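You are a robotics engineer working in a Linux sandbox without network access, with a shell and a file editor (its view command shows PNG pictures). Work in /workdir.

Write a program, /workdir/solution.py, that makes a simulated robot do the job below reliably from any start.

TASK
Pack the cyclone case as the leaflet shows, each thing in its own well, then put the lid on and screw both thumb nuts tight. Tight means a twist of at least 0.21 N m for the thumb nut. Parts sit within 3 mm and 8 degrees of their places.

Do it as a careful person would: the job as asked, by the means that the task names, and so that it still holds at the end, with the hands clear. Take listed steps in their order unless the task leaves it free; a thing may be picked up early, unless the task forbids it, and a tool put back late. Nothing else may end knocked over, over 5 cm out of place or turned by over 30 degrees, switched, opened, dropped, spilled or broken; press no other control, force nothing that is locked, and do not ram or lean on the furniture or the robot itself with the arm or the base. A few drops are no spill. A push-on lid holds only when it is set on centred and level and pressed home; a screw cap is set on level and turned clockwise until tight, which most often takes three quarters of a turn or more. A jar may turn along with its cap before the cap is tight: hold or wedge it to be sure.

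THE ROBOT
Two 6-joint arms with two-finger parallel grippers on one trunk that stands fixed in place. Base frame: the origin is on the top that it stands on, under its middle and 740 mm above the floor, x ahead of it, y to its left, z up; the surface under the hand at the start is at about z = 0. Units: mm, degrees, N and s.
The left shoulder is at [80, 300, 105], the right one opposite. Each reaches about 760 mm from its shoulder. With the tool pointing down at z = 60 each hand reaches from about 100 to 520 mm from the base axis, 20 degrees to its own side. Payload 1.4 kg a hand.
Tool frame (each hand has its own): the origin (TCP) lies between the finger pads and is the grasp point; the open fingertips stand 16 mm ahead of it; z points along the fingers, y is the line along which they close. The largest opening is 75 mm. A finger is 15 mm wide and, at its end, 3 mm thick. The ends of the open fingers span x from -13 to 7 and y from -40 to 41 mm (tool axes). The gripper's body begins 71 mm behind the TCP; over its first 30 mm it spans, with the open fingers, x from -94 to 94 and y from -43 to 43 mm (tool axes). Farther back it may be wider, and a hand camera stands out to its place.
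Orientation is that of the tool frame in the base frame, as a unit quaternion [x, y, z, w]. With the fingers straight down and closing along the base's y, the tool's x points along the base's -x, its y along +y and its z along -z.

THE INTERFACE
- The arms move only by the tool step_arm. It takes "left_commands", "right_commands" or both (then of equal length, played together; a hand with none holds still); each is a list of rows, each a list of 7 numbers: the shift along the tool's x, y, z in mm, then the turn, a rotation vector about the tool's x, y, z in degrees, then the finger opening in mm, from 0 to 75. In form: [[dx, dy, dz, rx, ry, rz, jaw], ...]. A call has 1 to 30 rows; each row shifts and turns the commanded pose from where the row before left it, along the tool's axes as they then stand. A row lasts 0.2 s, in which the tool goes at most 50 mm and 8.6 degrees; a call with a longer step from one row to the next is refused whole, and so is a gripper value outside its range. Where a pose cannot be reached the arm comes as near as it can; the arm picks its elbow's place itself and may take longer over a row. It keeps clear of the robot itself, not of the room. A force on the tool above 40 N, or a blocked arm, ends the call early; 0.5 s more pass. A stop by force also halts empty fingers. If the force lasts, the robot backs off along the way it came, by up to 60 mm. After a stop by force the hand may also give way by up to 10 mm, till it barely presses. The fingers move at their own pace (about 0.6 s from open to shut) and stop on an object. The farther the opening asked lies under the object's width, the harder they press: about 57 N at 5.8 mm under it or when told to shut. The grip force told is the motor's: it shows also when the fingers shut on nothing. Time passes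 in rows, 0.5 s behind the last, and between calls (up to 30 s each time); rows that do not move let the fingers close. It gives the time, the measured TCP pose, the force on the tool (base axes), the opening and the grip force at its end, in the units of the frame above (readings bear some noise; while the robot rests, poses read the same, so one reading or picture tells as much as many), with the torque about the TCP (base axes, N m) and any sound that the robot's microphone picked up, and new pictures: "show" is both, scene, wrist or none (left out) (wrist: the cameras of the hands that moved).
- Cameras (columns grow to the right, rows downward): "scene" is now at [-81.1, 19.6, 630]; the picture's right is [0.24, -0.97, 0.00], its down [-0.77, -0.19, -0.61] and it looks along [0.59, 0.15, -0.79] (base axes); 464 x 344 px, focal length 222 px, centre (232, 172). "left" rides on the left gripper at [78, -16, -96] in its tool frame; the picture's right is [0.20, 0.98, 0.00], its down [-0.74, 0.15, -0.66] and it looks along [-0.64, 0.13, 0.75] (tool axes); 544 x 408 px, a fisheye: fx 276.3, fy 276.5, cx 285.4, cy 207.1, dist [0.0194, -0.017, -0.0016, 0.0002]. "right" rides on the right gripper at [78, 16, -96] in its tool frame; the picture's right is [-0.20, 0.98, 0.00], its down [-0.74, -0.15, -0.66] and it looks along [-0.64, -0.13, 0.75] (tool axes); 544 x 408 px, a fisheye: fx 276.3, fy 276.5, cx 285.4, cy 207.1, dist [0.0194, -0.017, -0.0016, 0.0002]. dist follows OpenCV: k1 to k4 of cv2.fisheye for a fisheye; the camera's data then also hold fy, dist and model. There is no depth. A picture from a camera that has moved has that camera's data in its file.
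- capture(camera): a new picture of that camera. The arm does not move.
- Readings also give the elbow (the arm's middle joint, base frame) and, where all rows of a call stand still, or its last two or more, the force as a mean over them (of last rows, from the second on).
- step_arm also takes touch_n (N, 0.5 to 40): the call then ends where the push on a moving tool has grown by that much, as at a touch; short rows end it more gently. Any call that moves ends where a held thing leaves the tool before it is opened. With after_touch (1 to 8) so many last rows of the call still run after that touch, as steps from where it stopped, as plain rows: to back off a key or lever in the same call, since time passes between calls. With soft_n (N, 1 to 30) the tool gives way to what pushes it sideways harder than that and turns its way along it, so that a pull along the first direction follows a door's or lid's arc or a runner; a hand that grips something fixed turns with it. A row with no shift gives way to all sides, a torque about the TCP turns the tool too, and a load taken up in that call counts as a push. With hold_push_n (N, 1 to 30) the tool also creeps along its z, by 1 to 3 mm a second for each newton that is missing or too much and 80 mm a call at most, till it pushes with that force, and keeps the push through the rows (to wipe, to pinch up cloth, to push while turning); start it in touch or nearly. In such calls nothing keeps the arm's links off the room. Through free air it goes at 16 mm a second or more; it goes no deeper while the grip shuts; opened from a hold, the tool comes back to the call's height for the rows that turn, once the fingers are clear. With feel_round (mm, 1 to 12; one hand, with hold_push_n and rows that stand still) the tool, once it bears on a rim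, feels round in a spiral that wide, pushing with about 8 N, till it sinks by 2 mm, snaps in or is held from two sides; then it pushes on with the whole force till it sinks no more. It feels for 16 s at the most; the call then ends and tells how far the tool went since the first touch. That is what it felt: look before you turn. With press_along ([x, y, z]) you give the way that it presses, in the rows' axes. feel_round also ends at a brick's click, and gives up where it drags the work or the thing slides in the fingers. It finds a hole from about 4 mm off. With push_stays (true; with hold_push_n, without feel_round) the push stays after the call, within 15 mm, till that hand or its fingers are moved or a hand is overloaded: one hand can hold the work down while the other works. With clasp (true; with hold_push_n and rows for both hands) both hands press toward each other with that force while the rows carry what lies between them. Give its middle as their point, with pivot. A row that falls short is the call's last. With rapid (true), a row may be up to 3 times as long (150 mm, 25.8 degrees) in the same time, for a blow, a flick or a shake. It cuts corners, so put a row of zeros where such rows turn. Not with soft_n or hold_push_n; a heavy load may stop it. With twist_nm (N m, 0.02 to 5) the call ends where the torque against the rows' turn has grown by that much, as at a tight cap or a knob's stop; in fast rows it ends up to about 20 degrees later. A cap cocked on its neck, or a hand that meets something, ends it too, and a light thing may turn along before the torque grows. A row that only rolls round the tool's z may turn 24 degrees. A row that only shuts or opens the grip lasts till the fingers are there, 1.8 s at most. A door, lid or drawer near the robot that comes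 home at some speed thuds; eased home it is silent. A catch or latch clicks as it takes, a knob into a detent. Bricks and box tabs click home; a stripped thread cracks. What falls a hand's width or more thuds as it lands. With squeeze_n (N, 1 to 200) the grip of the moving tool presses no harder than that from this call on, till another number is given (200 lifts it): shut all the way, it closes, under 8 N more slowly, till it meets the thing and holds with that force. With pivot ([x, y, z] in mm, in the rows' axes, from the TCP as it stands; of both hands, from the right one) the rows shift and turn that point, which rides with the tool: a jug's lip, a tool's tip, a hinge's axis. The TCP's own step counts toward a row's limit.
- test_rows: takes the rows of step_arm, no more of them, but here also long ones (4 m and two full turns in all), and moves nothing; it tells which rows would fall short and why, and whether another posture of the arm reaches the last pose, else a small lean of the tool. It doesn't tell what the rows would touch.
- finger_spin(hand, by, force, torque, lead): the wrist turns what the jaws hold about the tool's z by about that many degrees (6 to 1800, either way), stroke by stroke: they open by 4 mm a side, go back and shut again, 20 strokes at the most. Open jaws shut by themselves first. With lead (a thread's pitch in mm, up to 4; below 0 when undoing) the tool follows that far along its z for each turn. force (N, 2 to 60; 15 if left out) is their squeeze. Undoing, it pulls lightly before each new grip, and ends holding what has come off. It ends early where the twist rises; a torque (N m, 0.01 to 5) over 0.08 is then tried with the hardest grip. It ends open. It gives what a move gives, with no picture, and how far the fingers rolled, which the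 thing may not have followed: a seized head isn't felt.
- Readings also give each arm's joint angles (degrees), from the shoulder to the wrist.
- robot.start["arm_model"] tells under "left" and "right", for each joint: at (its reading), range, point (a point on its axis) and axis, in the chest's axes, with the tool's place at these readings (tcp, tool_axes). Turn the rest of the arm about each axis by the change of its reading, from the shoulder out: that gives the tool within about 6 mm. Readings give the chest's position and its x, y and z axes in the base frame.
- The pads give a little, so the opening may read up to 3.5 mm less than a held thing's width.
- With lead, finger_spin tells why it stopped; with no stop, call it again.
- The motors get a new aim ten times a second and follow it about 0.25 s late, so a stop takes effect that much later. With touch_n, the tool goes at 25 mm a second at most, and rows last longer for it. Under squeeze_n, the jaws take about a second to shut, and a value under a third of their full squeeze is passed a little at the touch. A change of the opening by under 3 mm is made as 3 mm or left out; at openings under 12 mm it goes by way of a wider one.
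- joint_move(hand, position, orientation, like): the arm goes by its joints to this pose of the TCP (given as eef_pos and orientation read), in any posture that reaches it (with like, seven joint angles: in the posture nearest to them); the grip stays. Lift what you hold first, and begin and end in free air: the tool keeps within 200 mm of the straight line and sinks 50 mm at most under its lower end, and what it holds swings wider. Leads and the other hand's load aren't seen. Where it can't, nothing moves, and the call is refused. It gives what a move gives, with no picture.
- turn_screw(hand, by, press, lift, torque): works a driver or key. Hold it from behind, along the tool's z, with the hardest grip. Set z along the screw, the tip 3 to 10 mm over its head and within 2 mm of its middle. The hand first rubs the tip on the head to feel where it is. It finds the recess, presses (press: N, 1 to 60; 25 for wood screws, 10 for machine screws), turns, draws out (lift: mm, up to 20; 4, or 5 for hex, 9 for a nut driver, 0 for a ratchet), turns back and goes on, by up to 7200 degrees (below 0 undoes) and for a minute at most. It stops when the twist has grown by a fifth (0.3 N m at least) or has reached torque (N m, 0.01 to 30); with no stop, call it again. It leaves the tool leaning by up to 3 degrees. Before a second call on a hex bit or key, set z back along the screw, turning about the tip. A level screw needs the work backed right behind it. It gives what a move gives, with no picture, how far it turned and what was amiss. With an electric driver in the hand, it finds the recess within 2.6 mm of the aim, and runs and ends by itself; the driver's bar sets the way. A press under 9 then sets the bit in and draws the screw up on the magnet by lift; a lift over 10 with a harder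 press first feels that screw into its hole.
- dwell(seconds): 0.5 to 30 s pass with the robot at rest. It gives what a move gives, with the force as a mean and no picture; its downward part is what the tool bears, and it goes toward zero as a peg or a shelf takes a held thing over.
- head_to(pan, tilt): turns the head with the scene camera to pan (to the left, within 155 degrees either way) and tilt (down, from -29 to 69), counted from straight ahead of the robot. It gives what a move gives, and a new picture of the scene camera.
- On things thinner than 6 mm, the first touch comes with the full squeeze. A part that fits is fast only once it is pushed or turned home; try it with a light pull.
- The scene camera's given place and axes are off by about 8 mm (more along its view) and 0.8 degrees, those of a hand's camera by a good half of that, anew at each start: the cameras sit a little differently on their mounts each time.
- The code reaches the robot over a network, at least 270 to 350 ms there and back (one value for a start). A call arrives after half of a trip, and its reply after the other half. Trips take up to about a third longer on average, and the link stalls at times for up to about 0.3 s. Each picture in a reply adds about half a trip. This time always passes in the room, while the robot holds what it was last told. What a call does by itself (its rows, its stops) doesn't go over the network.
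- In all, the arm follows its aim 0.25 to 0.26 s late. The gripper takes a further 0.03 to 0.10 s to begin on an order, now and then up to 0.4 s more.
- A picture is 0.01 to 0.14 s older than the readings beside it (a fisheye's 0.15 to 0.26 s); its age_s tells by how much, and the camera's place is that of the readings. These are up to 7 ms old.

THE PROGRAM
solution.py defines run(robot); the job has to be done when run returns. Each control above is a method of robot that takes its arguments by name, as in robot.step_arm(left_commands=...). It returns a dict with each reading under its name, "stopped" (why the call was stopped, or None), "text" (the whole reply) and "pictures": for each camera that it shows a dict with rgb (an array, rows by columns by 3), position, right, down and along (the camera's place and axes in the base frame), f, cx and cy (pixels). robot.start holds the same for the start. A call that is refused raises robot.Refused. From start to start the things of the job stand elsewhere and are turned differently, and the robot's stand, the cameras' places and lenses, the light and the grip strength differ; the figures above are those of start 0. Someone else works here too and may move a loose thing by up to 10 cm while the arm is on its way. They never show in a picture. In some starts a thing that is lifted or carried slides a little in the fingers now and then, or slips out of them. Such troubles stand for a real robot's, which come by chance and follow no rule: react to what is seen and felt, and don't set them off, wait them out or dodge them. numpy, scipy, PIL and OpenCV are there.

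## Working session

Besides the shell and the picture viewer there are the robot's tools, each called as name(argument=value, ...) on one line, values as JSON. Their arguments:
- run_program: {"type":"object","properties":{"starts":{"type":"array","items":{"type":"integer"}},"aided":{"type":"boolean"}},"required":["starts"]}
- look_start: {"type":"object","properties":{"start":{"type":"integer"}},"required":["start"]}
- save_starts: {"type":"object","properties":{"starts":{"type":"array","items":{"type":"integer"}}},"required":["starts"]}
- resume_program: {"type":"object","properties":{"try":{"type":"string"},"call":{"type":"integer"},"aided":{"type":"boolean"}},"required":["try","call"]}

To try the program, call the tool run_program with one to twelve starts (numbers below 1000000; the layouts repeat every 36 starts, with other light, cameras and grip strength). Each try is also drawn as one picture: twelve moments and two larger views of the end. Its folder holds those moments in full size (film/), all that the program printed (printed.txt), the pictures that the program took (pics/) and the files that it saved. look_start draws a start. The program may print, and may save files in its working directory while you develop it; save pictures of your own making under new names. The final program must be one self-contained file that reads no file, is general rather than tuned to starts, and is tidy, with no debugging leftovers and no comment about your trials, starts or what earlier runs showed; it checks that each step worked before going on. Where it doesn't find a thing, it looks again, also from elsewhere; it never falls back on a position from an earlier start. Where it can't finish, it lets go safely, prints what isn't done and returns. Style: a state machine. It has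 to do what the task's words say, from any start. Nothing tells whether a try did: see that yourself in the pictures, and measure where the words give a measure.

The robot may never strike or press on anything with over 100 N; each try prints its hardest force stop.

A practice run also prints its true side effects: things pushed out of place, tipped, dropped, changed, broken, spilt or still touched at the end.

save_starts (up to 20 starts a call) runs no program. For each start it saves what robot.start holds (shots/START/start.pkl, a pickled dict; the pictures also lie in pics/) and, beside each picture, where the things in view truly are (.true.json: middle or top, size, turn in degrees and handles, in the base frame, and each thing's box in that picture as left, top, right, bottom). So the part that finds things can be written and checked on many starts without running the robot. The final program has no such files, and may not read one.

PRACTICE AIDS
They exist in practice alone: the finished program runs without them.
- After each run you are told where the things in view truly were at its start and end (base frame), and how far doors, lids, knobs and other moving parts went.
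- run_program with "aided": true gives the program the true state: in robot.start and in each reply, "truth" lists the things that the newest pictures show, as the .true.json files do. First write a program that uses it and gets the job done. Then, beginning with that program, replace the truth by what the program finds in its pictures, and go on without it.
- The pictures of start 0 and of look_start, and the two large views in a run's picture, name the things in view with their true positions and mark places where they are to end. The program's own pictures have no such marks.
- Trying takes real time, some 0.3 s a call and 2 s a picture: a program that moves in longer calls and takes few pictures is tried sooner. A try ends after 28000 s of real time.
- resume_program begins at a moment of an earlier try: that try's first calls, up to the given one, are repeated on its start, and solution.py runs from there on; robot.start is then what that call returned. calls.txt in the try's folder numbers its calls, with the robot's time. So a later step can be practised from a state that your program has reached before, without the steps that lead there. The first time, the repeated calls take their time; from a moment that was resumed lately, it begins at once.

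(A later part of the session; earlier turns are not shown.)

```bash
cd /workdir; cat src/b_model.py src/b_zkit.py; cat tway.py pas.py fin.py
```

```text
# ---------------------------------------------------------------- shapes

PAINT = {name: i for i, name in enumerate(COLOURS)}
TABLE, UNKNOWN = PAINT["table"], len(PAINT)


class Solid:
    """The convex hull of some points; paints maps a face's direction to another paint."""

    def __init__(self, points, paint, paints=(), bulky=True):
        self.points, self.bulky = np.asarray(points, float), bulky
        hull = ConvexHull(self.points)
        planes, face = np.unique(hull.equations.round(4) + 0.0, axis=0, return_inverse=True)
        self.normal, self.offset = planes[:, :3], planes[:, 3]
        self.paint = np.full(len(planes), PAINT.get(paint, UNKNOWN))
        for direction, other in paints:
            self.paint[self.normal @ direction > 0.95] = PAINT[other]
        edges = np.array([[*np.delete(corners, k), face[i], face[j]]
                          for i, corners in enumerate(hull.simplices)
                          for k, j in enumerate(hull.neighbors[i]) if face[i] < face[j]])
        self.ends, self.sides = self.points[edges[:, :2]], edges[:, 2:]
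        self.sharp = between(*self.normal[self.sides.T]) > 40
        self.triangles, self.face = self.points[hull.simplices], face
        self.middle = (self.points.min(0) + self.points.max(0)) / 2
        self.radius = norm(self.points - self.middle).max()

    def moved(self, T):
        other = copy(self)
        other.points, other.ends, other.triangles = (apply(T, a) for a in (self.points, self.ends, self.triangles))
        other.middle, other.normal = apply(T, self.middle[None])[0], self.normal @ T[:3, :3].T
        other.offset = self.offset - other.normal @ place(T)
        return other

    def hit(self, origin, rays):
        """Distance along each ray (inf for a miss) and the face that it meets."""
        slope = rays @ self.normal.T
        slope[slope == 0] = 1e-9
        t = -(self.normal @ origin + self.offset) / slope
        enter = np.where(slope < 0, t, -np.inf)
        face, near = enter.argmax(1), enter.max(1)
        return np.where((near > 0) & (near <= np.where(slope > 0, t, np.inf).min(1)), near, np.inf), face

    def distance(self, points):
        """A lower bound of the points' distance from the solid; below zero inside."""
        return (points @ self.normal.T + self.offset).max(-1)


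def block(x, y, z, paint, paints=(), bulky=True):
    return Solid([(a, b, c) for a in x for b in y for c in z], paint, paints, bulky)


def lathe(profile, paint, at=np.eye(4), top=None, sides=24, bulky=True):
    """A solid turned about z from (height, radius) pairs."""
    a = (np.arange(sides) + 0.5) * 2 * np.pi / sides
    grow = 2 / (1 + np.cos(np.pi / sides))
    points = np.array([(grow * r * np.cos(t), grow * r * np.sin(t), z) for z, r in profile for t in a])
    return Solid(apply(at, points), paint, [(at[:3, 2], top)] if top else [], bulky)


def rounded(half_x, half_y, height, radius, bevel, paint):
    """A standing block whose edges along y are rounded, and the others bevelled."""
    a = np.radians(np.arange(0, 91, 22.5))
    return Solid([(sx * (half_x - radius + (radius - cut) * np.cos(t)), sy * (half_y - bevel + cut),
                   height / 2 + sz * (height / 2 - radius + (radius - cut) * np.sin(t)))
                  for sx in (-1, 1) for sy in (-1, 1) for sz in (-1, 1) for cut in (0, bevel) for t in a], paint)


def oval(x, y, z, half_x, half_z, paint):
    """A print on a face that looks along y; x counts to the right of one who looks at it."""
    a = np.radians(np.arange(0, 360, 30))
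    return Solid([(-np.sign(y) * (x + half_x * np.cos(t)), skin, z + half_z * np.sin(t)) for t in a for skin in pm(0.02, y)], paint)


def pm(half, middle=0.0):
    return middle - half, middle + half


def rays_near(middle, radius, origin, rays):
    """Indices of the rays that pass through a sphere."""
    to = middle - origin
    gap = to @ to - radius ** 2
    return np.flatnonzero(rays @ to > np.sqrt(gap)) if gap > 0 else np.arange(len(rays))


class Shape:
    """Solids in one frame, with samples of their painted surface."""

    def __init__(self, *solids):
        self.solids = solids
        self.corners = np.vstack([s.points for s in solids])
        self.low, self.high = self.corners.min(0), self.corners.max(0)
        self.middle = (self.low + self.high) / 2
        self.radius = norm(self.corners - self.middle).max()
        self.box = np.stack(np.meshgrid(*zip(self.low, self.high)), -1).reshape(-1, 3)
        self.skins = {}

    def lowest(self, pose):
        return apply(pose, self.corners)[:, 2].min()

    def skin(self, count):
        """About so many surface samples: points, normals, paints and the area of each."""
        if count not in self.skins:
            triangles = np.vstack([s.triangles for s in self.solids])
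            normal = np.vstack([s.normal[s.face] for s in self.solids])
            paint = np.concatenate([s.paint[s.face] for s in self.solids])
            area = norm(np.cross(triangles[:, 1] - triangles[:, 0], triangles[:, 2] - triangles[:, 0])) / 2
            i = np.arange(count) + 0.5
            k = np.searchsorted(np.cumsum(area), i * area.sum() / count)
            u, v = np.sqrt(i * 0.7548777 % 1), i * 0.5698403 % 1
            points = np.einsum("nk,nkj->nj", np.c_[1 - u, u * v, u * (1 - v)], triangles[k])
            bare = np.min([s.distance(points + 0.03 * normal[k]) for s in self.solids], 0) > 0
            self.skins[count] = points[bare], normal[k][bare], paint[k][bare], area.sum() / count
        return self.skins[count]

    def hit(self, origin, rays):
        depth, paint = np.full(len(rays), np.inf), np.full(len(rays), UNKNOWN)
        for solid in self.solids:
            i = rays_near(solid.middle, solid.radius, origin, rays)
            if len(i):
                t, face = solid.hit(origin, rays[i])
                nearer = t < depth[i]
                depth[i[nearer]], paint[i[nearer]] = t[nearer], solid.paint[face[nearer]]
        return depth, paint

    def distance(self, points):
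        return np.min([s.distance(points) for s in self.solids if s.bulky], 0)

    def outline(self, eye, spacing):
        """Points and directions on the edges that may show from the eye, spaced by an angle."""
        ends = []
        for s in self.solids:
            front = (s.normal @ eye + s.offset > 0)[s.sides]
            shown = (front[:, 0] != front[:, 1]) | (s.sharp & front[:, 0])
            ends.append(s.ends[shown & (s.paint[s.sides[:, 0]] != UNKNOWN)])
        a, b = np.vstack(ends).transpose(1, 0, 2)
        run = np.r_[0, np.cumsum(np.radians(between(a - eye, b - eye)))]
        at = np.arange(spacing / 2, run[-1], spacing)
        k = np.searchsorted(run, at) - 1
        return a[k] + (b - a)[k] * ((at - run[k]) / np.diff(run)[k])[:, None], unit(b - a)[k]


# ---------------------------------------------------------------- the kit
# A thing's frame lies under its middle, x along its length, its front toward -y.

FLOOR, TRAY, FOAM, LID, STUD_X, STUD_TOP = 12.0, 33.0, 40.0, 55.0, 122.0, 102.0
PLAY_IN_WELL = 0.72
TORCH_AXIS = shift(z=14.5) @ turn(1, 90)
SHAPES = {
    "battery": Shape(lathe([(0, 15.6), (0.9, 16.5), (40.8, 16.5)], "navy"),
                     lathe([(40.8, 16.5), (58, 16.5)], "yellow"),
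                     lathe([(58, 16.5), (58.8, 16.3)], "steel")),
    "tube": Shape(lathe([(0, 11), (1, 12), (21.6, 12)], "teal"),
                  lathe([(21.6, 12), (52.7, 12)], "white"),
                  lathe([(52.7, 12), (66, 12)], "teal")),
    "flask": Shape(lathe([(0, 13.1), (0.9, 14), (14.5, 14)], "black"),
                   lathe([(14.5, 14), (36.2, 14)], "white"),
                   lathe([(36.2, 14), (42.5, 14), (50.8, 8.4)], "brown"),
                   lathe([(50.8, 8.4), (65, 8.4)], "white")),
    "candle": Shape(lathe([(0, 13.8), (1.2, 15), (56.5, 15)], "wax")),
    "bandage": Shape(lathe([(0, 16.2), (1.8, 18), (16, 18)], "pink"),
                     lathe([(16, 18), (38, 18)], "white"),
                     lathe([(38, 18), (52.4, 18)], "pink")),
    "radio": Shape(rounded(47.7, 13.5, 62, 3.6, 1.7, "green"),
                   block(pm(37.8), pm(1.1, 5.7), (62, 64), "steel", bulky=False),
                   block((6, 43), (-13.55, -13.5), (37.2, 54.5), "wax", bulky=False)),
    "torch": Shape(lathe([(-50, 14.5), (-36.3, 14.5)], "black", TORCH_AXIS),
                   lathe([(-36.3, 12.5), (17.8, 12.5)], "yellow", TORCH_AXIS),
                   lathe([(17.8, 12.5), (25.9, 14.5), (49.8, 14.5)], "black", TORCH_AXIS, top="steel")),
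    "tin": Shape(rounded(51, 12, 60, 12.5, 0.3, "gold"),
                 block(pm(43), pm(12.05), pm(23, 30), "red", bulky=False)),
    "matchbox": Shape(block(pm(18.5), pm(8), (0, 53.8), "blue", [(X, "brown"), (-X, "brown")])),
    "nut": Shape(lathe([(0, 8.5), (6.6, 8.5)], "black"),
                 lathe([(6.6, 14.6), (7.7, 15.7), (20.9, 15.7), (22, 14.6)], "black")),
    "lid": Shape(block(pm(140), pm(100), (0, LID), "orange"),
                 block(pm(44.5), pm(6.5), (75.5, 84.6), "black"),
                 *[block(pm(6.5, x), pm(6.5), (LID, 75.5), "black") for x in pm(38)],
                 block(pm(85), (-73.7, -39.3), (LID, LID + 0.05), "white", bulky=False),
                 *[lathe([(LID, 5.3), (LID + 0.05, 5.3)], "black", shift(x), sides=12, bulky=False) for x in pm(STUD_X)]),
    "leaflet": Shape(Solid(apply(shift(y=-97) @ turn(0, -30), block(pm(212), (0, 2), (2, 305), None).points), "print")),
}

# What tells which way round a box is: its details, and the paint on which they stand.
DETAILS = {
    "radio": (Shape(*SHAPES["radio"].solids[1:], oval(26.5, -13.5, 18, 11, 11, "black")), "green"),
    "tin": (Shape(*[oval(-3.5, y, 21.3, 22, 7.5, "white") for y in pm(12)]), "red"),
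    "matchbox": (Shape(*[oval(0, y, 38.3, 6.5, 9.5, "yellow") for y in pm(8)]), "blue"),
}

# The leaflet's steps: kind, place in the case, and the height of its foot where it starts to fit.
Seat = namedtuple("Seat", "kind x y z mouth")
STEPS = [[Seat("battery", x, 71, FLOOR, FOAM) for x in (-112, -68, -24, 20)],
         [Seat("flask", 107, 71, FLOOR, FOAM), Seat("tube", 63, 71, FLOOR, FOAM)],
         [Seat("torch", 56, 21, 27, FOAM), Seat("radio", -58, 21, FLOOR, FOAM)],
         [Seat("tin", x, -25, FLOOR, FOAM) for x in pm(56)],
         [Seat("candle", x, -71, FLOOR, FOAM) for x in (-107, -60, -13)],
         [Seat("bandage", 102, -71, FLOOR, FOAM), Seat("matchbox", 43, -71, FLOOR, FOAM)],
         [Seat("lid", 0, 0, TRAY, STUD_TOP - LID + 3)],
         [Seat("nut", x, 0, STUD_TOP - 7, STUD_TOP) for x in pm(STUD_X)]]
SEATS = [seat for step in STEPS for seat in step]
WELLS = [seat for seat in SEATS if seat.mouth == FOAM]
WELL_KINDS = [seat.kind for seat in WELLS]

# period: the turn after which a thing looks the same (0 if round); telltales: the paints to look for;
# squeeze: the grip force; holds: x, z and width of the places to grip.
Kind = namedtuple("Kind", "count period telltales squeeze holds")
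KINDS = {
    "case": Kind(1, 360, ["foam", "orange"], 0, ()),
    "leaflet": Kind(1, 360, ["print"], 0, ()),
    "lid": Kind(1, 360, ["orange"], 55, [(0, 75, 13)]),
    "battery": Kind(4, 0, ["navy", "yellow"], 40, [(0, 49, 33)]),
    "flask": Kind(1, 0, ["brown", "black", "white"], 35, [(0, 59, 17)]),
    "tube": Kind(1, 0, ["teal"], 30, [(0, 53, 24)]),
    "torch": Kind(1, 360, ["yellow"], 40, [(0, 19, 25), (-15, 19, 25)]),
    "radio": Kind(1, 360, ["green"], 45, [(0, 49, 28), (-20, 49, 28), (20, 49, 28)]),
    "tin": Kind(2, 180, ["gold", "red"], 45, [(0, 49, 24), (-20, 49, 24), (20, 49, 24)]),
    "candle": Kind(3, 0, ["wax"], 30, [(0, 50, 30)]),
    "bandage": Kind(1, 0, ["pink"], 20, [(0, 45, 36)]),
    "matchbox": Kind(1, 180, ["blue"], 20, [(0, 45, 16)]),
    "nut": Kind(2, 0, ["black"], 40, [(0, 16, 32)]),
}


def well(seat):
    """The dark opening of a seat's well in the foam."""
    half = {"radio": (48, 14), "torch": (50, 15)}.get(seat.kind, SHAPES[seat.kind].high[:2]) + np.full(2, PLAY_IN_WELL)
    if KINDS[seat.kind].period:
        return block(pm(half[0], seat.x), pm(half[1], seat.y), (FOAM, FOAM + 0.05), "well", bulky=False)
    return lathe([(FOAM, half[0]), (FOAM + 0.05, half[0])], "well", shift(seat.x, seat.y), bulky=False)


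SHAPES["case"] = Shape(
    Solid([(x, y, z) for z, cut in ((0, 4.6), (4.6, 0), (TRAY, 0)) for x in pm(140 - cut) for y in pm(100 - cut)], "orange"),
    block(pm(135.3), pm(95.3), (TRAY, FOAM), "foam"),
    *map(well, WELLS),
    *[lathe([(low, r), (high, r)], "steel", shift(x), sides=12)
      for x in pm(STUD_X) for low, high, r in ((FOAM, 83, 5.3), (83, STUD_TOP, 3.9))])
LEAFLET_BULK = Shape(Solid([(x, y, z) for x in pm(212) for y, z in ((-98, 0), (55, 267), (62, 267), (110, 0))], None))
LEAFLET_PLACE = shift(y=270)


def rests(kind):
    """The ways in which a thing can lie still with its middle over the origin; upright comes first."""
    shape, turns = SHAPES[kind], [EYE]
    if kind == "nut":
        turns += list(turn(1, [47, 90, 180]))
    elif kind not in ("case", "leaflet", "lid", "torch"):
        turns += [*turn(0, pm(90)), *turn(1, pm(90))] if KINDS[kind].period else [turn(1, 90)]
    poses = np.array(turns) @ shift(z=-shape.middle[2])
    return shift(z=-apply(poses, shape.corners)[..., 2].min(1)) @ poses


# ---------------------------------------------------------------- the robot's body

def finger(side):
    """A finger in the tool frame, shut; side is the sign of y on which it stands."""
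    tip, kink, root = (np.array([(8.2, 0, z), (8.2, front, z), (x, 0, z_back), (x, back, z_back)]) * (1, side, 1)
                       for z, front, x, z_back, back in ((13.5, 2.8, -4.2, 14.2, 2.8), (-11.8, 7, -23.5, -11.8, 3.8),
                                                         (-53.9, 24.5, -54.5, -53.9, 12)))
    return Shape(Solid([*tip, *kink], "finger"), Solid([*kink, *root], "finger"),
                 block((-85, 10), (-2 * side, 29 * side), (-75, -51.9), None))


FINGERS = [finger(side) for side in (-1, 1)]
MOUNT = {hand: np.array([[0.2028 * s, -0.7385, -0.6431, 78.2], [0.9792, 0.153 * s, 0.1332 * s, -15.8 * s],
                         [0, -0.6567, 0.7541, -96.1], [0, 0, 0, 1]]) for hand, s in zip(HANDS, (1, -1))}
GRIPPER = Shape(Solid([(x, y, z) for x, z in ((12, -58), (-86, -58), (-96, -70), (-96, -105), (12, -105)) for y in pm(56)], None),
                lathe([(-215, 42), (-100, 42)], None, shift(-44), sides=8))
STALK = {hand: Shape(Solid([*lathe([(-20, 16.5), (-1, 16.5)], None, MOUNT[hand], sides=10).points,
                            *block((-20, -10), pm(9), (-135, -110), None).points], None)) for hand in HANDS}
UPPER_ARM = Shape(block(pm(48), pm(50), (-45, UPPER + 48), None))
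FOREARM = Shape(Solid([(x, y, z) for x, zs in ((-48, (-48, 85)), (60, (-10, 100)), (290, (15, 105)))
                       for y in pm(50) for z in zs], None))
WRIST_BLOCK = Shape(block((-42, 112), pm(48), (-40, 82), None))
FOOT = Shape(block(pm(42), pm(105), (0, 12), None), lathe([(0, 46), (75, 46)], None, sides=12))
KEEP_OUT = Shape(block(pm(50), pm(115), (0, 67), None))
POLE_FOOT = Shape(lathe([(0, 55), (45, 55)], None, sides=12))
POLE = Shape(*POLE_FOOT.solids, lathe([(0, 28), (560, 28)], None, sides=8))


import sys;a=sys.argv[1:];sys.argv=['x'];exec(open('rp.py').read())
out=[]
for run in [r for p in a[1:] for r in sorted(glob.glob('runs/'+p))]:
  if not os.path.exists(run+'/calls.pkl'): continue
  C=recorded(run);seen=set()
  for ck in sorted(glob.glob(run+'/ck_*'),key=os.path.getmtime)[3:]:
    n=int(os.path.basename(ck)[3:7]);r=C[n][2]
    if not r['pictures'] or n in seen: continue
    seen.add(n);w=load(ck,None).world
    if not [b for b in w.present(*DETAILS) if b.status!='packed' and b.fit]: continue
    for name in r['pictures']:
      v=View(w.lens[name],with_rgb(r)['pictures'][name],w.camera[name]);bodies,parts,layers=w.render(name);del r['pictures'][name]['rgb']
      depth,paint=front(layers);own=layers[0].argmin(0)
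      for k,b in enumerate(bodies):
        if b.kind in DETAILS and b.fit:
            flips=about(b.shape.solids[0].middle,np.array([EYE,turn(0,180),turn(1,180),turn(2,180)]))
            g,ar=v.match(DETAILS[b.kind][0],b.pose()@flips,(depth,np.where(own==k,PAINT[DETAILS[b.kind][1]],paint)),3)
            e=apply(inv(b.pose()),place(v.camera)[None])[0]-b.shape.middle
            out.append((run[5:],n,b.kind,b.status,b.strayed,b.fit.good,b.fit.fair,b.fit.area,e,g,ar,b.pose()[2,2]))
pickle.dump(out,open(a[0],'wb'))
"""python pas.py RUN ck last kind [show..]: feeds pictures to the checkpointed world without the job's logic"""
import sys
a=sys.argv[1:];sys.argv=['x'];exec(open('rp.py').read())
run=glob.glob('runs/'+a[0])[0];first,last,kind=int(a[1]),int(a[2]),a[3];show=list(map(int,a[4:]))
ck=sorted(glob.glob(run+'/ck_%04d_*'%first),key=os.path.getmtime)[0];rb=Tape(run,first,last);job=load(ck,rb);w=job.world;ims=[]
for b in w.bodies:
    b.__dict__.setdefault('strayed',False)
    if b.status=='held' and os.environ.get('LOSE'): b.lay(b.pose());b.status='lost'
for n in range(first+1,last+1):
    name,k,r=rb.C[n-rb.base];w.read(r)
    for c,p in with_rgb(r)['pictures'].items():
        missing=job.missing();lost=[b.kind for b in w.bodies if b.status=='lost' and (b.sightings>1 or b.strayed)];t=time.time()
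        v=w.observe(c,p,missing,[k for k in missing if k in lost]);rb.truth=r.get('truth')
        print(n,c,'%.1fs'%(time.time()-t),*['%s %s tilt %.0f s%d |'%(job.cmp(b),F(b.middle(),0),between(b.pose()[:3,2],Z),b.sightings) for b in w.present(kind) if b.status!='packed'])
        if n in show: ims.append(dv.overlay(w,c,v,2 if len(show)<5 else 1,p['rgb']))
if ims: dv.save('o',dv.mosaic(ims,2 if len(show)<5 else 3))
import sys;a=sys.argv[1:];sys.argv=['x'];exec(open('rp.py').read())
for run in sorted(glob.glob('runs/%s_start*'%a[0])):
    if not os.path.exists(run+'/calls.pkl'): continue
    C=dv.calls(run);best={};Cs=None
    for n,(name,k,r) in enumerate(C):
        T=r.get('truth') or []
        c=[t for t in T if NAME.get(t['name'])=='case']
        if c: Cs=tpose(c[0])
        for t in T:
            kind=NAME.get(t['name'])
            if Cs is None or kind not in WELL_KINDS: continue
            P=inv(Cs)@tpose(t)
            for seat in WELLS:
                if seat.kind==kind and norm(place(P)[:2]-(seat.x,seat.y))<12 and P[2,3]<45:
                    best[seat]=(norm(place(P)[:2]-(seat.x,seat.y)),P[2,3]-seat.z,abs(wrap(heading(P[:3,0]),KINDS[kind].period)) if KINDS[kind].period else 0,t['tilt'],n,t['centre'][2])
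    for s,b in best.items():
        if b[0]>2.5 or b[2]>4 or b[3]>4: print(run[5:],s.kind,F(b))
```

```bash
cd /workdir; cat src/e_job.py
```

```text
# ---------------------------------------------------------------- the job

THINGS = [kind for kind in KINDS if kind not in ("case", "leaflet")]
TABLE_SPOTS = np.stack(np.meshgrid(np.arange(-480, 461, 40), np.arange(-220, 221, 40), 25), -1).reshape(-1, 3)
MAX_STATES, MAX_SETBACKS, MAX_ROUNDS, MAX_LOOKS = 900, 14, 3, 60
MAX_TURN = 4500
# Torques as the motors read them, with about 0.1 N m of their own friction.
SNUG, TIGHT, VERY_TIGHT = 0.3, 0.38, 0.48


class Setback(Exception):
    """A move didn't come off."""


class Job:
    """The state machine: each state is a method that returns the next one, or None at the end."""

    def __init__(self, robot):
        self.robot, self.world = robot, World(robot.start)
        self.arms = {hand: Arm(robot, self.world, hand) for hand in HANDS}
        self.arm, self.plan, self.station = self.arms["left"], None, None
        self.packed, self.turned, self.inspected = {}, Counter(), False
        self.setbacks, self.eyes = Counter(), []
        self.unseen, self.round, self.watcher = np.ones(len(TABLE_SPOTS), bool), 0, None
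        self.state = self.find_case

    def run(self):
        for _ in range(MAX_STATES):
            self.step()
            if not self.state:
                return
        self.finish()

    def step(self):
        try:
            self.state = self.state()
        except (Setback, self.robot.Refused) as setback:
            print(f"{self.state.__name__}: {setback}")
            self.setbacks[self.plan and self.plan.body] += 1
            self.state = self.recover

    # ---- what is known

    def held(self):
        return next((b for b in self.world.bodies if b.status == "held"), None)

    def missing(self):
        """The kinds of which too few have been seen twice."""
        return [kind for kind in ["case", *THINGS]
                if sum(b.sightings > 1 for b in self.world.present(kind)) < KINDS[kind].count]

    def seated(self, body, seat):
        """Whether a body sits in a seat."""
        if body.kind != seat.kind or body.status != "loose":
            return False
        pose, period = inv(seat_pose(self.world, seat)) @ body.pose(), KINDS[body.kind].period
        off = apply(pose, body.shape.middle[None])[0] - body.shape.middle
        return (norm(off[:2]) < 4 and -12 < off[2] < 5 and between(pose[:3, 2], Z) < 10
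                and (not period or abs(wrap(heading(pose[:3, 0]), period)) < 10))

    def take_stock(self):
        """Notes what sits in which seat, and forgets surplus things that were hardly seen."""
        world = self.world
        for seat in SEATS:
            body = next((b for b in world.present() if self.seated(b, seat)), None)
            if body and seat not in self.packed and seat.kind != "nut":
                world.pack(body, shift(seat.x, seat.y, seat.z))
                self.packed[seat] = body
        for kind in THINGS:
            ranked = sorted(world.present(kind), key=lambda b: (b.status == "loose", -b.sightings))
            for body in ranked[KINDS[kind].count:] if kind not in self.missing() else ():
                if body.sightings < 3 or body.sightings < ranked[KINDS[kind].count - 1].sightings / 2:
                    body.status = "lost"

    def open_seats(self):
        """The empty seats of the first step that isn't done."""
        return next(filter(None, ([seat for seat in step if seat not in self.packed] for step in STEPS)), [])

    # ---- moves

    def use(self, hand):
        """Parks the other arm."""
        other, self.watcher = self.arms[HANDS[hand == "left"]], None
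        if norm(other.angles() - PARK[other.hand]) > 20:
            self.travel(other, PARK[other.hand])
        self.arm = self.arms[hand]
        return self.arm

    def travel(self, arm, q):
        """Takes an arm through the air to joint angles."""
        path = Room(self.world, arm.hand, parked=False).route(arm.angles(), q, arm.reading("width"), 13)
        if path is None:
            raise Setback("no clear way")
        if not arm.follow(path):
            raise Setback(arm.reply["stopped"] or "out of reach")

    def move(self, *goals, **options):
        """Moves the hand along straight lines through poses; a move that falls short is tried once more."""
        if not self.arm.straight(*goals, **options) and (self.arm.reply["stopped"] or not self.arm.straight(goals[-1], **options)):
            raise Setback(self.arm.reply["stopped"] or "out of reach")

    def plunge(self, *way, **options):
        if not self.arm.plunge(*way, **options):
            raise Setback(self.arm.reply["stopped"])

    def withdraw(self):
        """Lifts the hand from its station to the standoff."""
        start = self.arm.pose()
        self.move(shift(z=self.station.rise) @ start, shift(*self.station.lift) @ start, step=25)

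    def look(self, kinds=()):
        """Takes a picture with the working hand, and looks in it for what is missing."""
        missing = self.missing()
        lost = [b.kind for b in self.world.bodies if b.status == "lost" and (b.sightings > 1 or b.strayed)]
        view = self.arm.look(list(dict.fromkeys([*kinds, *missing])), [k for k in missing if k in lost or self.round])
        self.mark_seen(view)
        if self.watcher:
            self.watcher.look()
        return view

    def mark_seen(self, view):
        spots = apply(self.world.case.pose(), TABLE_SPOTS)
        eye, local = place(view.camera), apply(inv(view.camera), spots)
        pixels, depth = view.lens.pixels(local), front(self.world.render(self.arm.hand)[2])[0]
        self.unseen &= ~(view.lens.inside(pixels, 45) & (norm(local) < np.minimum(370, depth[view.lens.index(pixels)[1]] + 25))
                         & (between(eye - spots, Z) < 55))

    def go_look(self, target, hands=HANDS, distances=(260, 330, 400), shun=()):
        """Brings a hand's camera over a point; tells whether one could get there."""
        for hand in sorted(hands, key=lambda h: norm(BASE[h] - target) - 80 * (h == self.arm.hand)):
            room = Room(self.world, hand)
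            for distance in distances:
                for q in viewpoints(room, target, distance, self.arms[hand].angles(), shun)[:40:13]:
                    arm = self.use(hand)
                    path = Room(self.world, hand, parked=False).route(arm.angles(), q, 75)
                    if path is not None:
                        arm.jaw = 75
                        if not arm.follow(path):
                            raise Setback(arm.reply["stopped"] or "out of reach")
                        return True
        return False

    def look_again(self, body):
        """Looks at a thing from another side."""
        if self.go_look(body.middle(), shun=[place(self.world.camera[self.arm.hand].pose())]):
            self.look(THINGS)

    # ---- states: finding things

    def find_case(self):
        world, pictures = self.world, self.robot.start["pictures"]
        for hand in HANDS:
            world.observe(hand, pictures[hand])
        picture = pictures["scene"]
        for pan, tilt in ((0, 55), (25, 50), (-25, 50), (10, 40), (55, 45), (-55, 45), (10, 60)):
            view = world.observe("scene", picture, ["case"])
            if world.present("case"):
                world.find_leaflet("scene", view)
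                return self.calibrate
            picture = self.robot.head_to(pan=pan, tilt=tilt)["pictures"]["scene"]
        return None

    def calibrate(self):
        """Each hand's camera looks at the case, which tells the errors of its arm."""
        for hand, side in zip(HANDS, (-1, 1)):
            eyes = []
            for x, y, distance in ((0, 0, 330), (70 * side, -70, 260)):
                if self.go_look(apply(self.world.case.pose(), np.array([[x, y, 20.0]]))[0], [hand], distance + np.arange(0, 200, 50), eyes):
                    view = self.look() if eyes else self.arm.look()
                    eyes.append(place(view.camera))
        return self.survey

    def survey(self):
        """Looks at doubtful things and unseen parts of the table till nothing is missing."""
        world = self.world
        self.take_stock()
        missing = self.missing()
        if not missing:
            world.floor, self.eyes, self.round = 0.0, [], 0
            return self.choose
        if self.round >= MAX_ROUNDS or len(self.eyes) >= MAX_LOOKS:
            return self.finish
        spots = apply(world.case.pose(), TABLE_SPOTS)
        doubtful = [b for b in world.present(*missing) if b.sightings < 2]
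        if doubtful:
            target = min((b.middle() for b in doubtful), key=lambda p: norm(p - place(self.arm.pose())))
        elif self.unseen.any():
            hints = [b.middle() for b in world.bodies if b.status == "lost" and b.kind in missing and b.sightings > 1]
            near = np.min([norm(spots - hint) for hint in hints], 0) / 60 if hints else norm(spots - place(self.arm.pose())) / 500
            crowd = (norm(spots[:, None] - spots[self.unseen]) < 130).sum(1)
            target = spots[np.argmax(self.unseen * crowd * np.exp(-near))]
        else:
            self.unseen[:], self.round = True, self.round + 1
            return self.survey
        self.unseen &= norm(spots - target) > 50
        if self.go_look(target, shun=[eye for eye in self.eyes if norm((eye - target)[:2]) < 250]):
            self.eyes.append(place(self.look().camera))
        for body in doubtful:
            if body.sightings < 2 and norm(body.middle() - target) < 30:
                body.status = "lost"
        return self.survey

    def choose(self):
        """Plans the next move of the leaflet's first step that isn't done."""
        self.take_stock()
        if self.missing():
            self.unseen[:] = True
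            return self.survey
        seats = self.open_seats()
        if not self.inspected and (not seats or seats[0] not in WELLS):
            return self.inspect
        if not seats:
            return self.finish
        bodies = [b for b in self.world.present(*(seat.kind for seat in seats))
                  if b.status == "loose" and self.setbacks[b] < MAX_SETBACKS]
        started = [(b, seat) for b in bodies for seat in seats if self.seated(b, seat)]
        self.plan = plan_screwing(self.world, *started[0]) if started else plan_step(self.world, bodies, seats, self.setbacks)
        if self.plan:
            return self.approach
        for body in bodies:
            self.setbacks[body] += 2
            self.look_again(body)
        return self.choose if bodies else self.finish

    def inspect(self):
        """Looks into the case from two sides, and takes back what doesn't show in its well."""
        world, evidence = self.world, np.zeros((len(self.packed), 2))
        for x in pm(60):
            if self.go_look(apply(world.case.pose(), np.array([[x, 0, 50.0]]))[0]):
                view = self.look()
                depth = front(world.render(self.arm.hand)[2])[0]
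                empty = depth, np.full(len(depth), PAINT["foam"])
                evidence += [view.match(body.shape, body.pose(), empty, 3) for body in self.packed.values()]
        gone = [seat for seat, (gain, area) in zip(self.packed, evidence) if gain < -0.3 * area - 100 and world.present("case")]
        for seat in gone:
            world.unpack(self.packed.pop(seat))
        self.inspected = not gone
        return self.choose

    # ---- states: picking

    def sight(self, planned, closely):
        """Looks at the thing to pick; gives the tool's pose for its grip, or None if things lie otherwise than planned."""
        body, station = self.plan.body, self.station
        self.look()
        pose = body.pose() @ inv(planned) @ station.pose
        moved, tool, others = untwist(inv(station.pose) @ pose), pose @ station.hold, Room(self.world, station.hand, [body])
        if (body.status != "loose" or self.missing() or norm(moved[3:]) > 8 or norm(moved[:3]) > 8
                or min(others.fingers(tool, station.opening), others.rest(inverse(station.hand, tool)[None], station.opening)[0]) < 0.3):
            return None
        in_view = body.fit is not None and body.fit.marks > 20
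        unclear = not body.fit.fair if in_view else closely
        if unclear and self.setbacks[body] < (2 if in_view else 1):
            raise Setback(f"the {body.kind} doesn't show clearly")
        return tool

    def approach(self):
        """Goes to the standoff over a thing, and then lower, as long as the pictures show it where it was."""
        body, station = self.plan.body, self.plan.pick
        self.station, planned, arm = station, body.pose(), self.use(station.hand)
        standoff, above = shift(*station.lift) @ station.pose @ station.hold, shift(z=min(station.rise, 30))
        arm.jaw = station.opening
        self.travel(arm, leaning(self.world, arm.hand, standoff)[0])
        tool = self.sight(planned, False)
        if tool is None:
            return self.choose
        self.move(above @ tool)
        tool = self.sight(planned, True)
        if tool is None:
            self.move(standoff)
            return self.choose
        self.plunge(above @ tool, tool, 1.5)
        for tolerance in (3.5, 3, 3, 4):
            if norm(arm.miss(tool)[3:]) > tolerance:
                self.move(tool, step=2)
        if norm(arm.miss(tool)[3:]) > 5:
            raise Setback(f"the hand didn't get to the {body.kind}")
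        pose = tool @ inv(station.hold)
        if between(pose[:3, :3].T, body.pose()[:3, :3].T)[2 * body.round:].max() > 10:
            body.lay(pose, ASKEW / 2)
        return self.screw if self.plan.stroke else self.grip

    def shut(self, squeeze=None):
        """Shuts the fingers on the thing, and checks by their opening that they have it."""
        arm, kind = self.arm, self.plan.body.kind
        arm.set_jaw(0, squeeze_n=squeeze or KINDS[kind].squeeze)
        self.gripped = arm.reading("width")
        if abs(self.gripped + 1.5 - self.station.width) > 5:
            arm.set_jaw(self.station.opening)
            raise Setback(f"the fingers shut to {self.gripped} mm on the {kind}")

    def grip(self):
        arm, body = self.arm, self.plan.body
        self.shut()
        self.world.grasp(arm.hand, body)
        arm.weigh(4.0 if body.kind == "lid" else 1.5)
        return self.lift

    def check_grip(self):
        if self.arm.reading("width") < self.gripped - 5:
            raise Setback(f"the {self.plan.body.kind} has slipped out")

    def lift(self):
        self.withdraw()
        self.check_grip()
        self.look()
        return self.carry

    # ---- states: putting

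    def carry(self):
        """Takes the held thing to the standoff over its seat or, where its grip doesn't suit that, over the table."""
        arm, plan, world = self.arm, self.plan, self.world
        body, hold = plan.body, inv(plan.body.pose()) @ arm.pose()
        holds = Holds(hold[None], np.array([self.gripped + 1.5]), np.zeros(1))
        goals = [(plan.seat, seat_pose(world, plan.seat))] if plan.seat and world.present("case") else []
        goals += [(None, plan.goal)] * (plan.goal is not None)
        spare = [pose for spot in free_spots(world, body) for pose in table_poses(body, spot, True)]
        goals += [(None, pose) for pose in sorted(spare, key=lambda pose: pose[2, 2] < 0.9)]
        for seat, goal in goals:
            self.station = stations(world, arm.hand, body, goal, holds, seat)[0]
            if self.station:
                self.setbacks[body] += bool(plan.seat and not seat)
                self.plan = plan._replace(seat=seat, goal=None if seat else goal)
                self.spin = inv(goal) @ self.station.pose
                self.travel(arm, leaning(world, arm.hand, shift(*self.station.lift) @ self.station.pose @ hold)[0])
                self.check_grip()
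                self.look()
                if (norm(untwist(inv(hold) @ inv(body.pose()) @ arm.pose())[:3]) > 6
                        or seat and not (world.present("case") and norm(place(seat_pose(world, seat) - goal)) < 12)):
                    return self.carry
                return self.set_down if not seat else self.watch if seat.kind == "lid" else self.fit
        raise Setback(f"no place for the {body.kind}")

    def watch(self):
        """The lid hides the case from its own hand's camera, so the other hand comes to look from the side."""
        other, middle = self.arms[HANDS[self.arm.hand == "left"]], place(self.world.case.pose())
        target = middle + 90 * unit((BASE[other.hand] - middle) * (1, 1, 0))
        room = Room(self.world, other.hand, parked=False)
        for distance in (280, 340, 400):
            for q in viewpoints(room, target, distance, other.angles(), slant=60)[:40:13]:
                if room.route(other.angles(), q, 75) is not None:
                    other.jaw = 75
                    self.travel(other, q)
                    self.watcher = other
                    self.look()
                    return self.fit
        return self.fit

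    def deepest(self):
        """The height of the held thing's foot to which it is taken, so that the fingers stay out of the wells."""
        return max(self.plan.seat.z + 1, FOAM + 3 - apply(self.station.hold, FINGER_TIPS)[:, 2].min())

    def aim(self, height):
        """The pose of the held thing over its goal, with its foot at a height."""
        seat = self.plan.seat
        return (seat_pose(self.world, seat._replace(z=height)) if seat else shift(z=height) @ self.plan.goal) @ self.spin

    def load(self):
        """The options that make a move steer the held thing."""
        return {"tip": inv(self.arm.pose()) @ self.plan.body.pose(), "spin": 0.1 if self.plan.body.round else 1.0}

    def lower(self, height, **options):
        self.move(self.aim(height), **self.load(), **options)
        self.check_grip()

    def stir(self, height):
        """Rubs the held thing round its seat, turning it a little to and fro."""
        goal = self.aim(height)
        ring = [goal @ shift(2.5 * np.cos(a), 2.5 * np.sin(a)) @ turn(2, 1.2 * np.sin(1.5 * a)) for a in np.arange(12) * np.pi / 3]
        self.move(*ring, goal, step=2.5, free=False, **self.load())
        self.check_grip()

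    def foot(self):
        """Where the held thing's foot is, from the middle of its seat on the table's level."""
        return place(inv(seat_pose(self.world, self.plan.seat._replace(z=0))) @ self.plan.body.pose())

    def fit(self):
        """Lines the thing up over its seat and lowers it; while it doesn't sink in, the aim goes round in a spiral.

        A thing that meets the rim skids as the joints give, so the next aim lies a little against that way.
        """
        body, seat = self.plan.body, self.plan.seat
        low = seat.mouth - 12 if seat.kind == "nut" else max(seat.mouth - 12, self.deepest())
        lead = EYE
        for attempt in range(9):
            self.lower(seat.mouth + 9)
            self.look()
            spread = np.sqrt(max(attempt - 1, 0))
            aside = turn(2, 137.5 * attempt) @ shift(0.55 * spread) @ turn(2, 0.25 * spread * (-1) ** attempt - 137.5 * attempt)
            top, bottom = (lead @ self.aim(height) @ aside for height in (seat.mouth + 5, low))
            self.plunge(top, bottom, 0.6, **self.load())
            self.check_grip()
            if self.foot()[2] < np.clip(low + 3.7, seat.mouth - 4, seat.mouth - 2):
                return self.release if seat.kind == "nut" else self.sink
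            lead = shift(*0.2 * (place(bottom) - place(body.pose()))[:2])
            if self.foot()[2] > seat.mouth - 2.5:
                self.world.touch(body, self.world.case, seat.mouth)
        raise Setback(f"the {body.kind} doesn't go into its seat")

    def sink(self):
        """Takes the thing down in its seat; the lid has to get past the foam's edge."""
        lid, low = self.plan.seat.kind == "lid", self.deepest()
        self.lower(low - 3 * lid, free=False, step=10)
        for depth in (1, 5, 9, None):
            if lid:
                self.look()
            if self.foot()[2] < low + (1.2 if lid else 4 if depth else 9):
                return self.release
            if depth:
                self.stir(low - depth)
        raise Setback(f"the {self.plan.body.kind} doesn't go down")

    def set_down(self):
        self.lower(12)
        self.lower(-2.5, free=False, step=4)
        return self.release

    def release(self):
        """Lets go, lifts the hand and looks at how the thing has come to rest."""
        arm, body, seat = self.arm, self.plan.body, self.plan.seat
        arm.set_jaw(self.station.opening)
        if seat:
            pose = seat_pose(self.world, seat) @ self.spin
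            body.lay(pose, ASKEW)
            body.put(self.world.case, pose @ shift(z=12), pose, SEATED)
        else:
            body.lay(shift(*(body.middle() - apply(self.station.pose, body.shape.middle[None])[0])[:2]) @ self.station.pose)
        self.world.state.blur(self.world.case.slot, NUDGE)
        arm.weigh(0)
        self.withdraw()
        self.look()
        if seat and not self.seated(body, seat):
            raise Setback(f"the {body.kind} doesn't sit in its seat")
        return self.choose

    # ---- states: screwing

    def wound(self):
        """The clockwise angle of the hand about the stud, from its station."""
        middle = np.mean(self.plan.stroke)
        pose = inv(self.station.pose) @ self.arm.pose() @ inv(self.station.hold)
        return middle + wrap(-heading(pose[:3, 0]) - middle)

    def arc(self, angle, depth=0.0):
        """Poses that turn the hand about the stud to an angle, some mm below its station."""
        start, station = self.wound(), self.station
        offset = (place(seat_pose(self.world, self.plan.seat)) - place(station.pose)) * (1, 1, 0) - depth * Z
        return shift(*offset) @ station.pose @ turn(2, -np.linspace(start, angle, 2 + int(abs(angle - start) / 12))[1:]) @ station.hold

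    def screw(self):
        """Turns the nut on by one stroke, till it is snug."""
        arm, body, (first, last) = self.arm, self.plan.body, self.plan.stroke
        self.turned[body] += last - first
        if self.turned[body] > MAX_TURN:
            self.turned[body] = MAX_TURN / 2
            raise Setback("the nut doesn't get tight")
        self.move(*self.arc(first))
        self.shut()
        arm.straight(*self.arc(last, 3), free=False, twist_nm=SNUG)
        stopped, torque = arm.reply["stopped"], arm.reading("moment")[2]
        arm.set_jaw(self.station.opening)
        if stopped and "torque grew" not in stopped:
            raise Setback(stopped)
        return self.tighten if stopped or torque > 0.8 * SNUG else self.screw

    def tighten(self):
        """Turns on in small steps with the hardest grip, till the resting hand reads more than the twist asked."""
        arm, body, seat, world = self.arm, self.plan.body, self.plan.seat, self.world
        self.move(*self.arc(self.plan.stroke[0]))
        self.shut(200)
        torques = []
        while len(torques) < 15 and min(torques[-2:], default=0) < VERY_TIGHT:
            stud = inv(arm.pose()) @ seat_pose(world, seat)
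            arm.rows(np.vstack([untwist(stud @ turn(2, -1.5) @ inv(stud)), STILL, STILL]))
            torques.append(arm.reading("moment")[2])
        arm.set_jaw(self.station.opening)
        if np.mean(torques[-3:]) < TIGHT:
            return self.screw
        self.move(*self.arc(0))
        home = shift(seat.x, seat.y, TRAY + LID)
        body.put(world.case, world.case.pose() @ home, world.case.pose() @ home, SEATED)
        self.withdraw()
        self.look()
        if not self.seated(body, seat._replace(z=TRAY + LID - 1)):
            raise Setback("the nut isn't down on the lid")
        world.pack(body, home)
        self.packed[seat] = body
        return self.choose

    # ---- states: troubles and the end

    def recover(self):
        """After a setback: lifts the hand, and puts down what it holds or looks for what it has lost."""
        arm, body = self.arm, self.held()
        if sum(self.setbacks.values()) > 5 * MAX_SETBACKS or body and self.setbacks[body] > MAX_SETBACKS + 2:
            return self.finish
        if self.station:
            self.world.failures[self.station.hand].append(inverse(self.station.hand, self.station.pose @ self.station.hold))
        arm.rows(STILL)
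        if body and arm.reading("width") < self.gripped - 5:
            body.lay(body.pose())
            body.status, body = "lost", None
            arm.weigh(0)
        low = body.shape.lowest(body.pose()) if body else place(arm.pose())[2] - 25
        if low < 85:
            arm.straight(shift(z=95 - low) @ arm.pose())
        if not body:
            arm.set_jaw(75)
            self.look()
            body = self.plan and self.plan.body
            if body and body.status == "loose" and not (body.fit and body.fit.good):
                self.look_again(body)
            return self.choose
        self.look()
        if self.setbacks[body] > 1:
            self.plan = self.plan._replace(seat=None, goal=None)
        return self.carry

    def let_go(self, body):
        """Lowers a held thing onto what lies under it, and opens the hand only there."""
        arm, room = self.arm, Room(self.world, self.arm.hand)
        start, drops = arm.pose(), shift(z=-np.arange(0, 600, 3))
        gaps = np.minimum(room.around(apply(drops @ body.pose(), CLOUDS[body.kind])), room.fingers(drops @ start, self.gripped))
        rest = drops[np.argmax(gaps < 2)] @ start
        arm.straight(rest, free=False)
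        if arm.miss(rest)[5] < -15:
            print(f"The {body.kind} can't be put down and stays in the hand.")
            return
        arm.set_jaw(min(self.gripped + 14, 75))
        body.lay(body.pose(), ASKEW)
        arm.straight(start)

    def finish(self):
        """Puts down what is held, takes the hands clear, and tells what isn't done."""
        if self.held():
            self.let_go(self.held())
        for arm in self.arms.values():
            try:
                self.travel(arm, PARK[arm.hand])
            except Setback as setback:
                print(f"The {arm.hand} arm stays where it is: {setback}")
        undone = [seat.kind for seat in SEATS if seat not in self.packed]
        print("Not done: " + ", ".join(undone) if undone else "The case is packed and closed.")


def run(robot):
    Job(robot).run()
```

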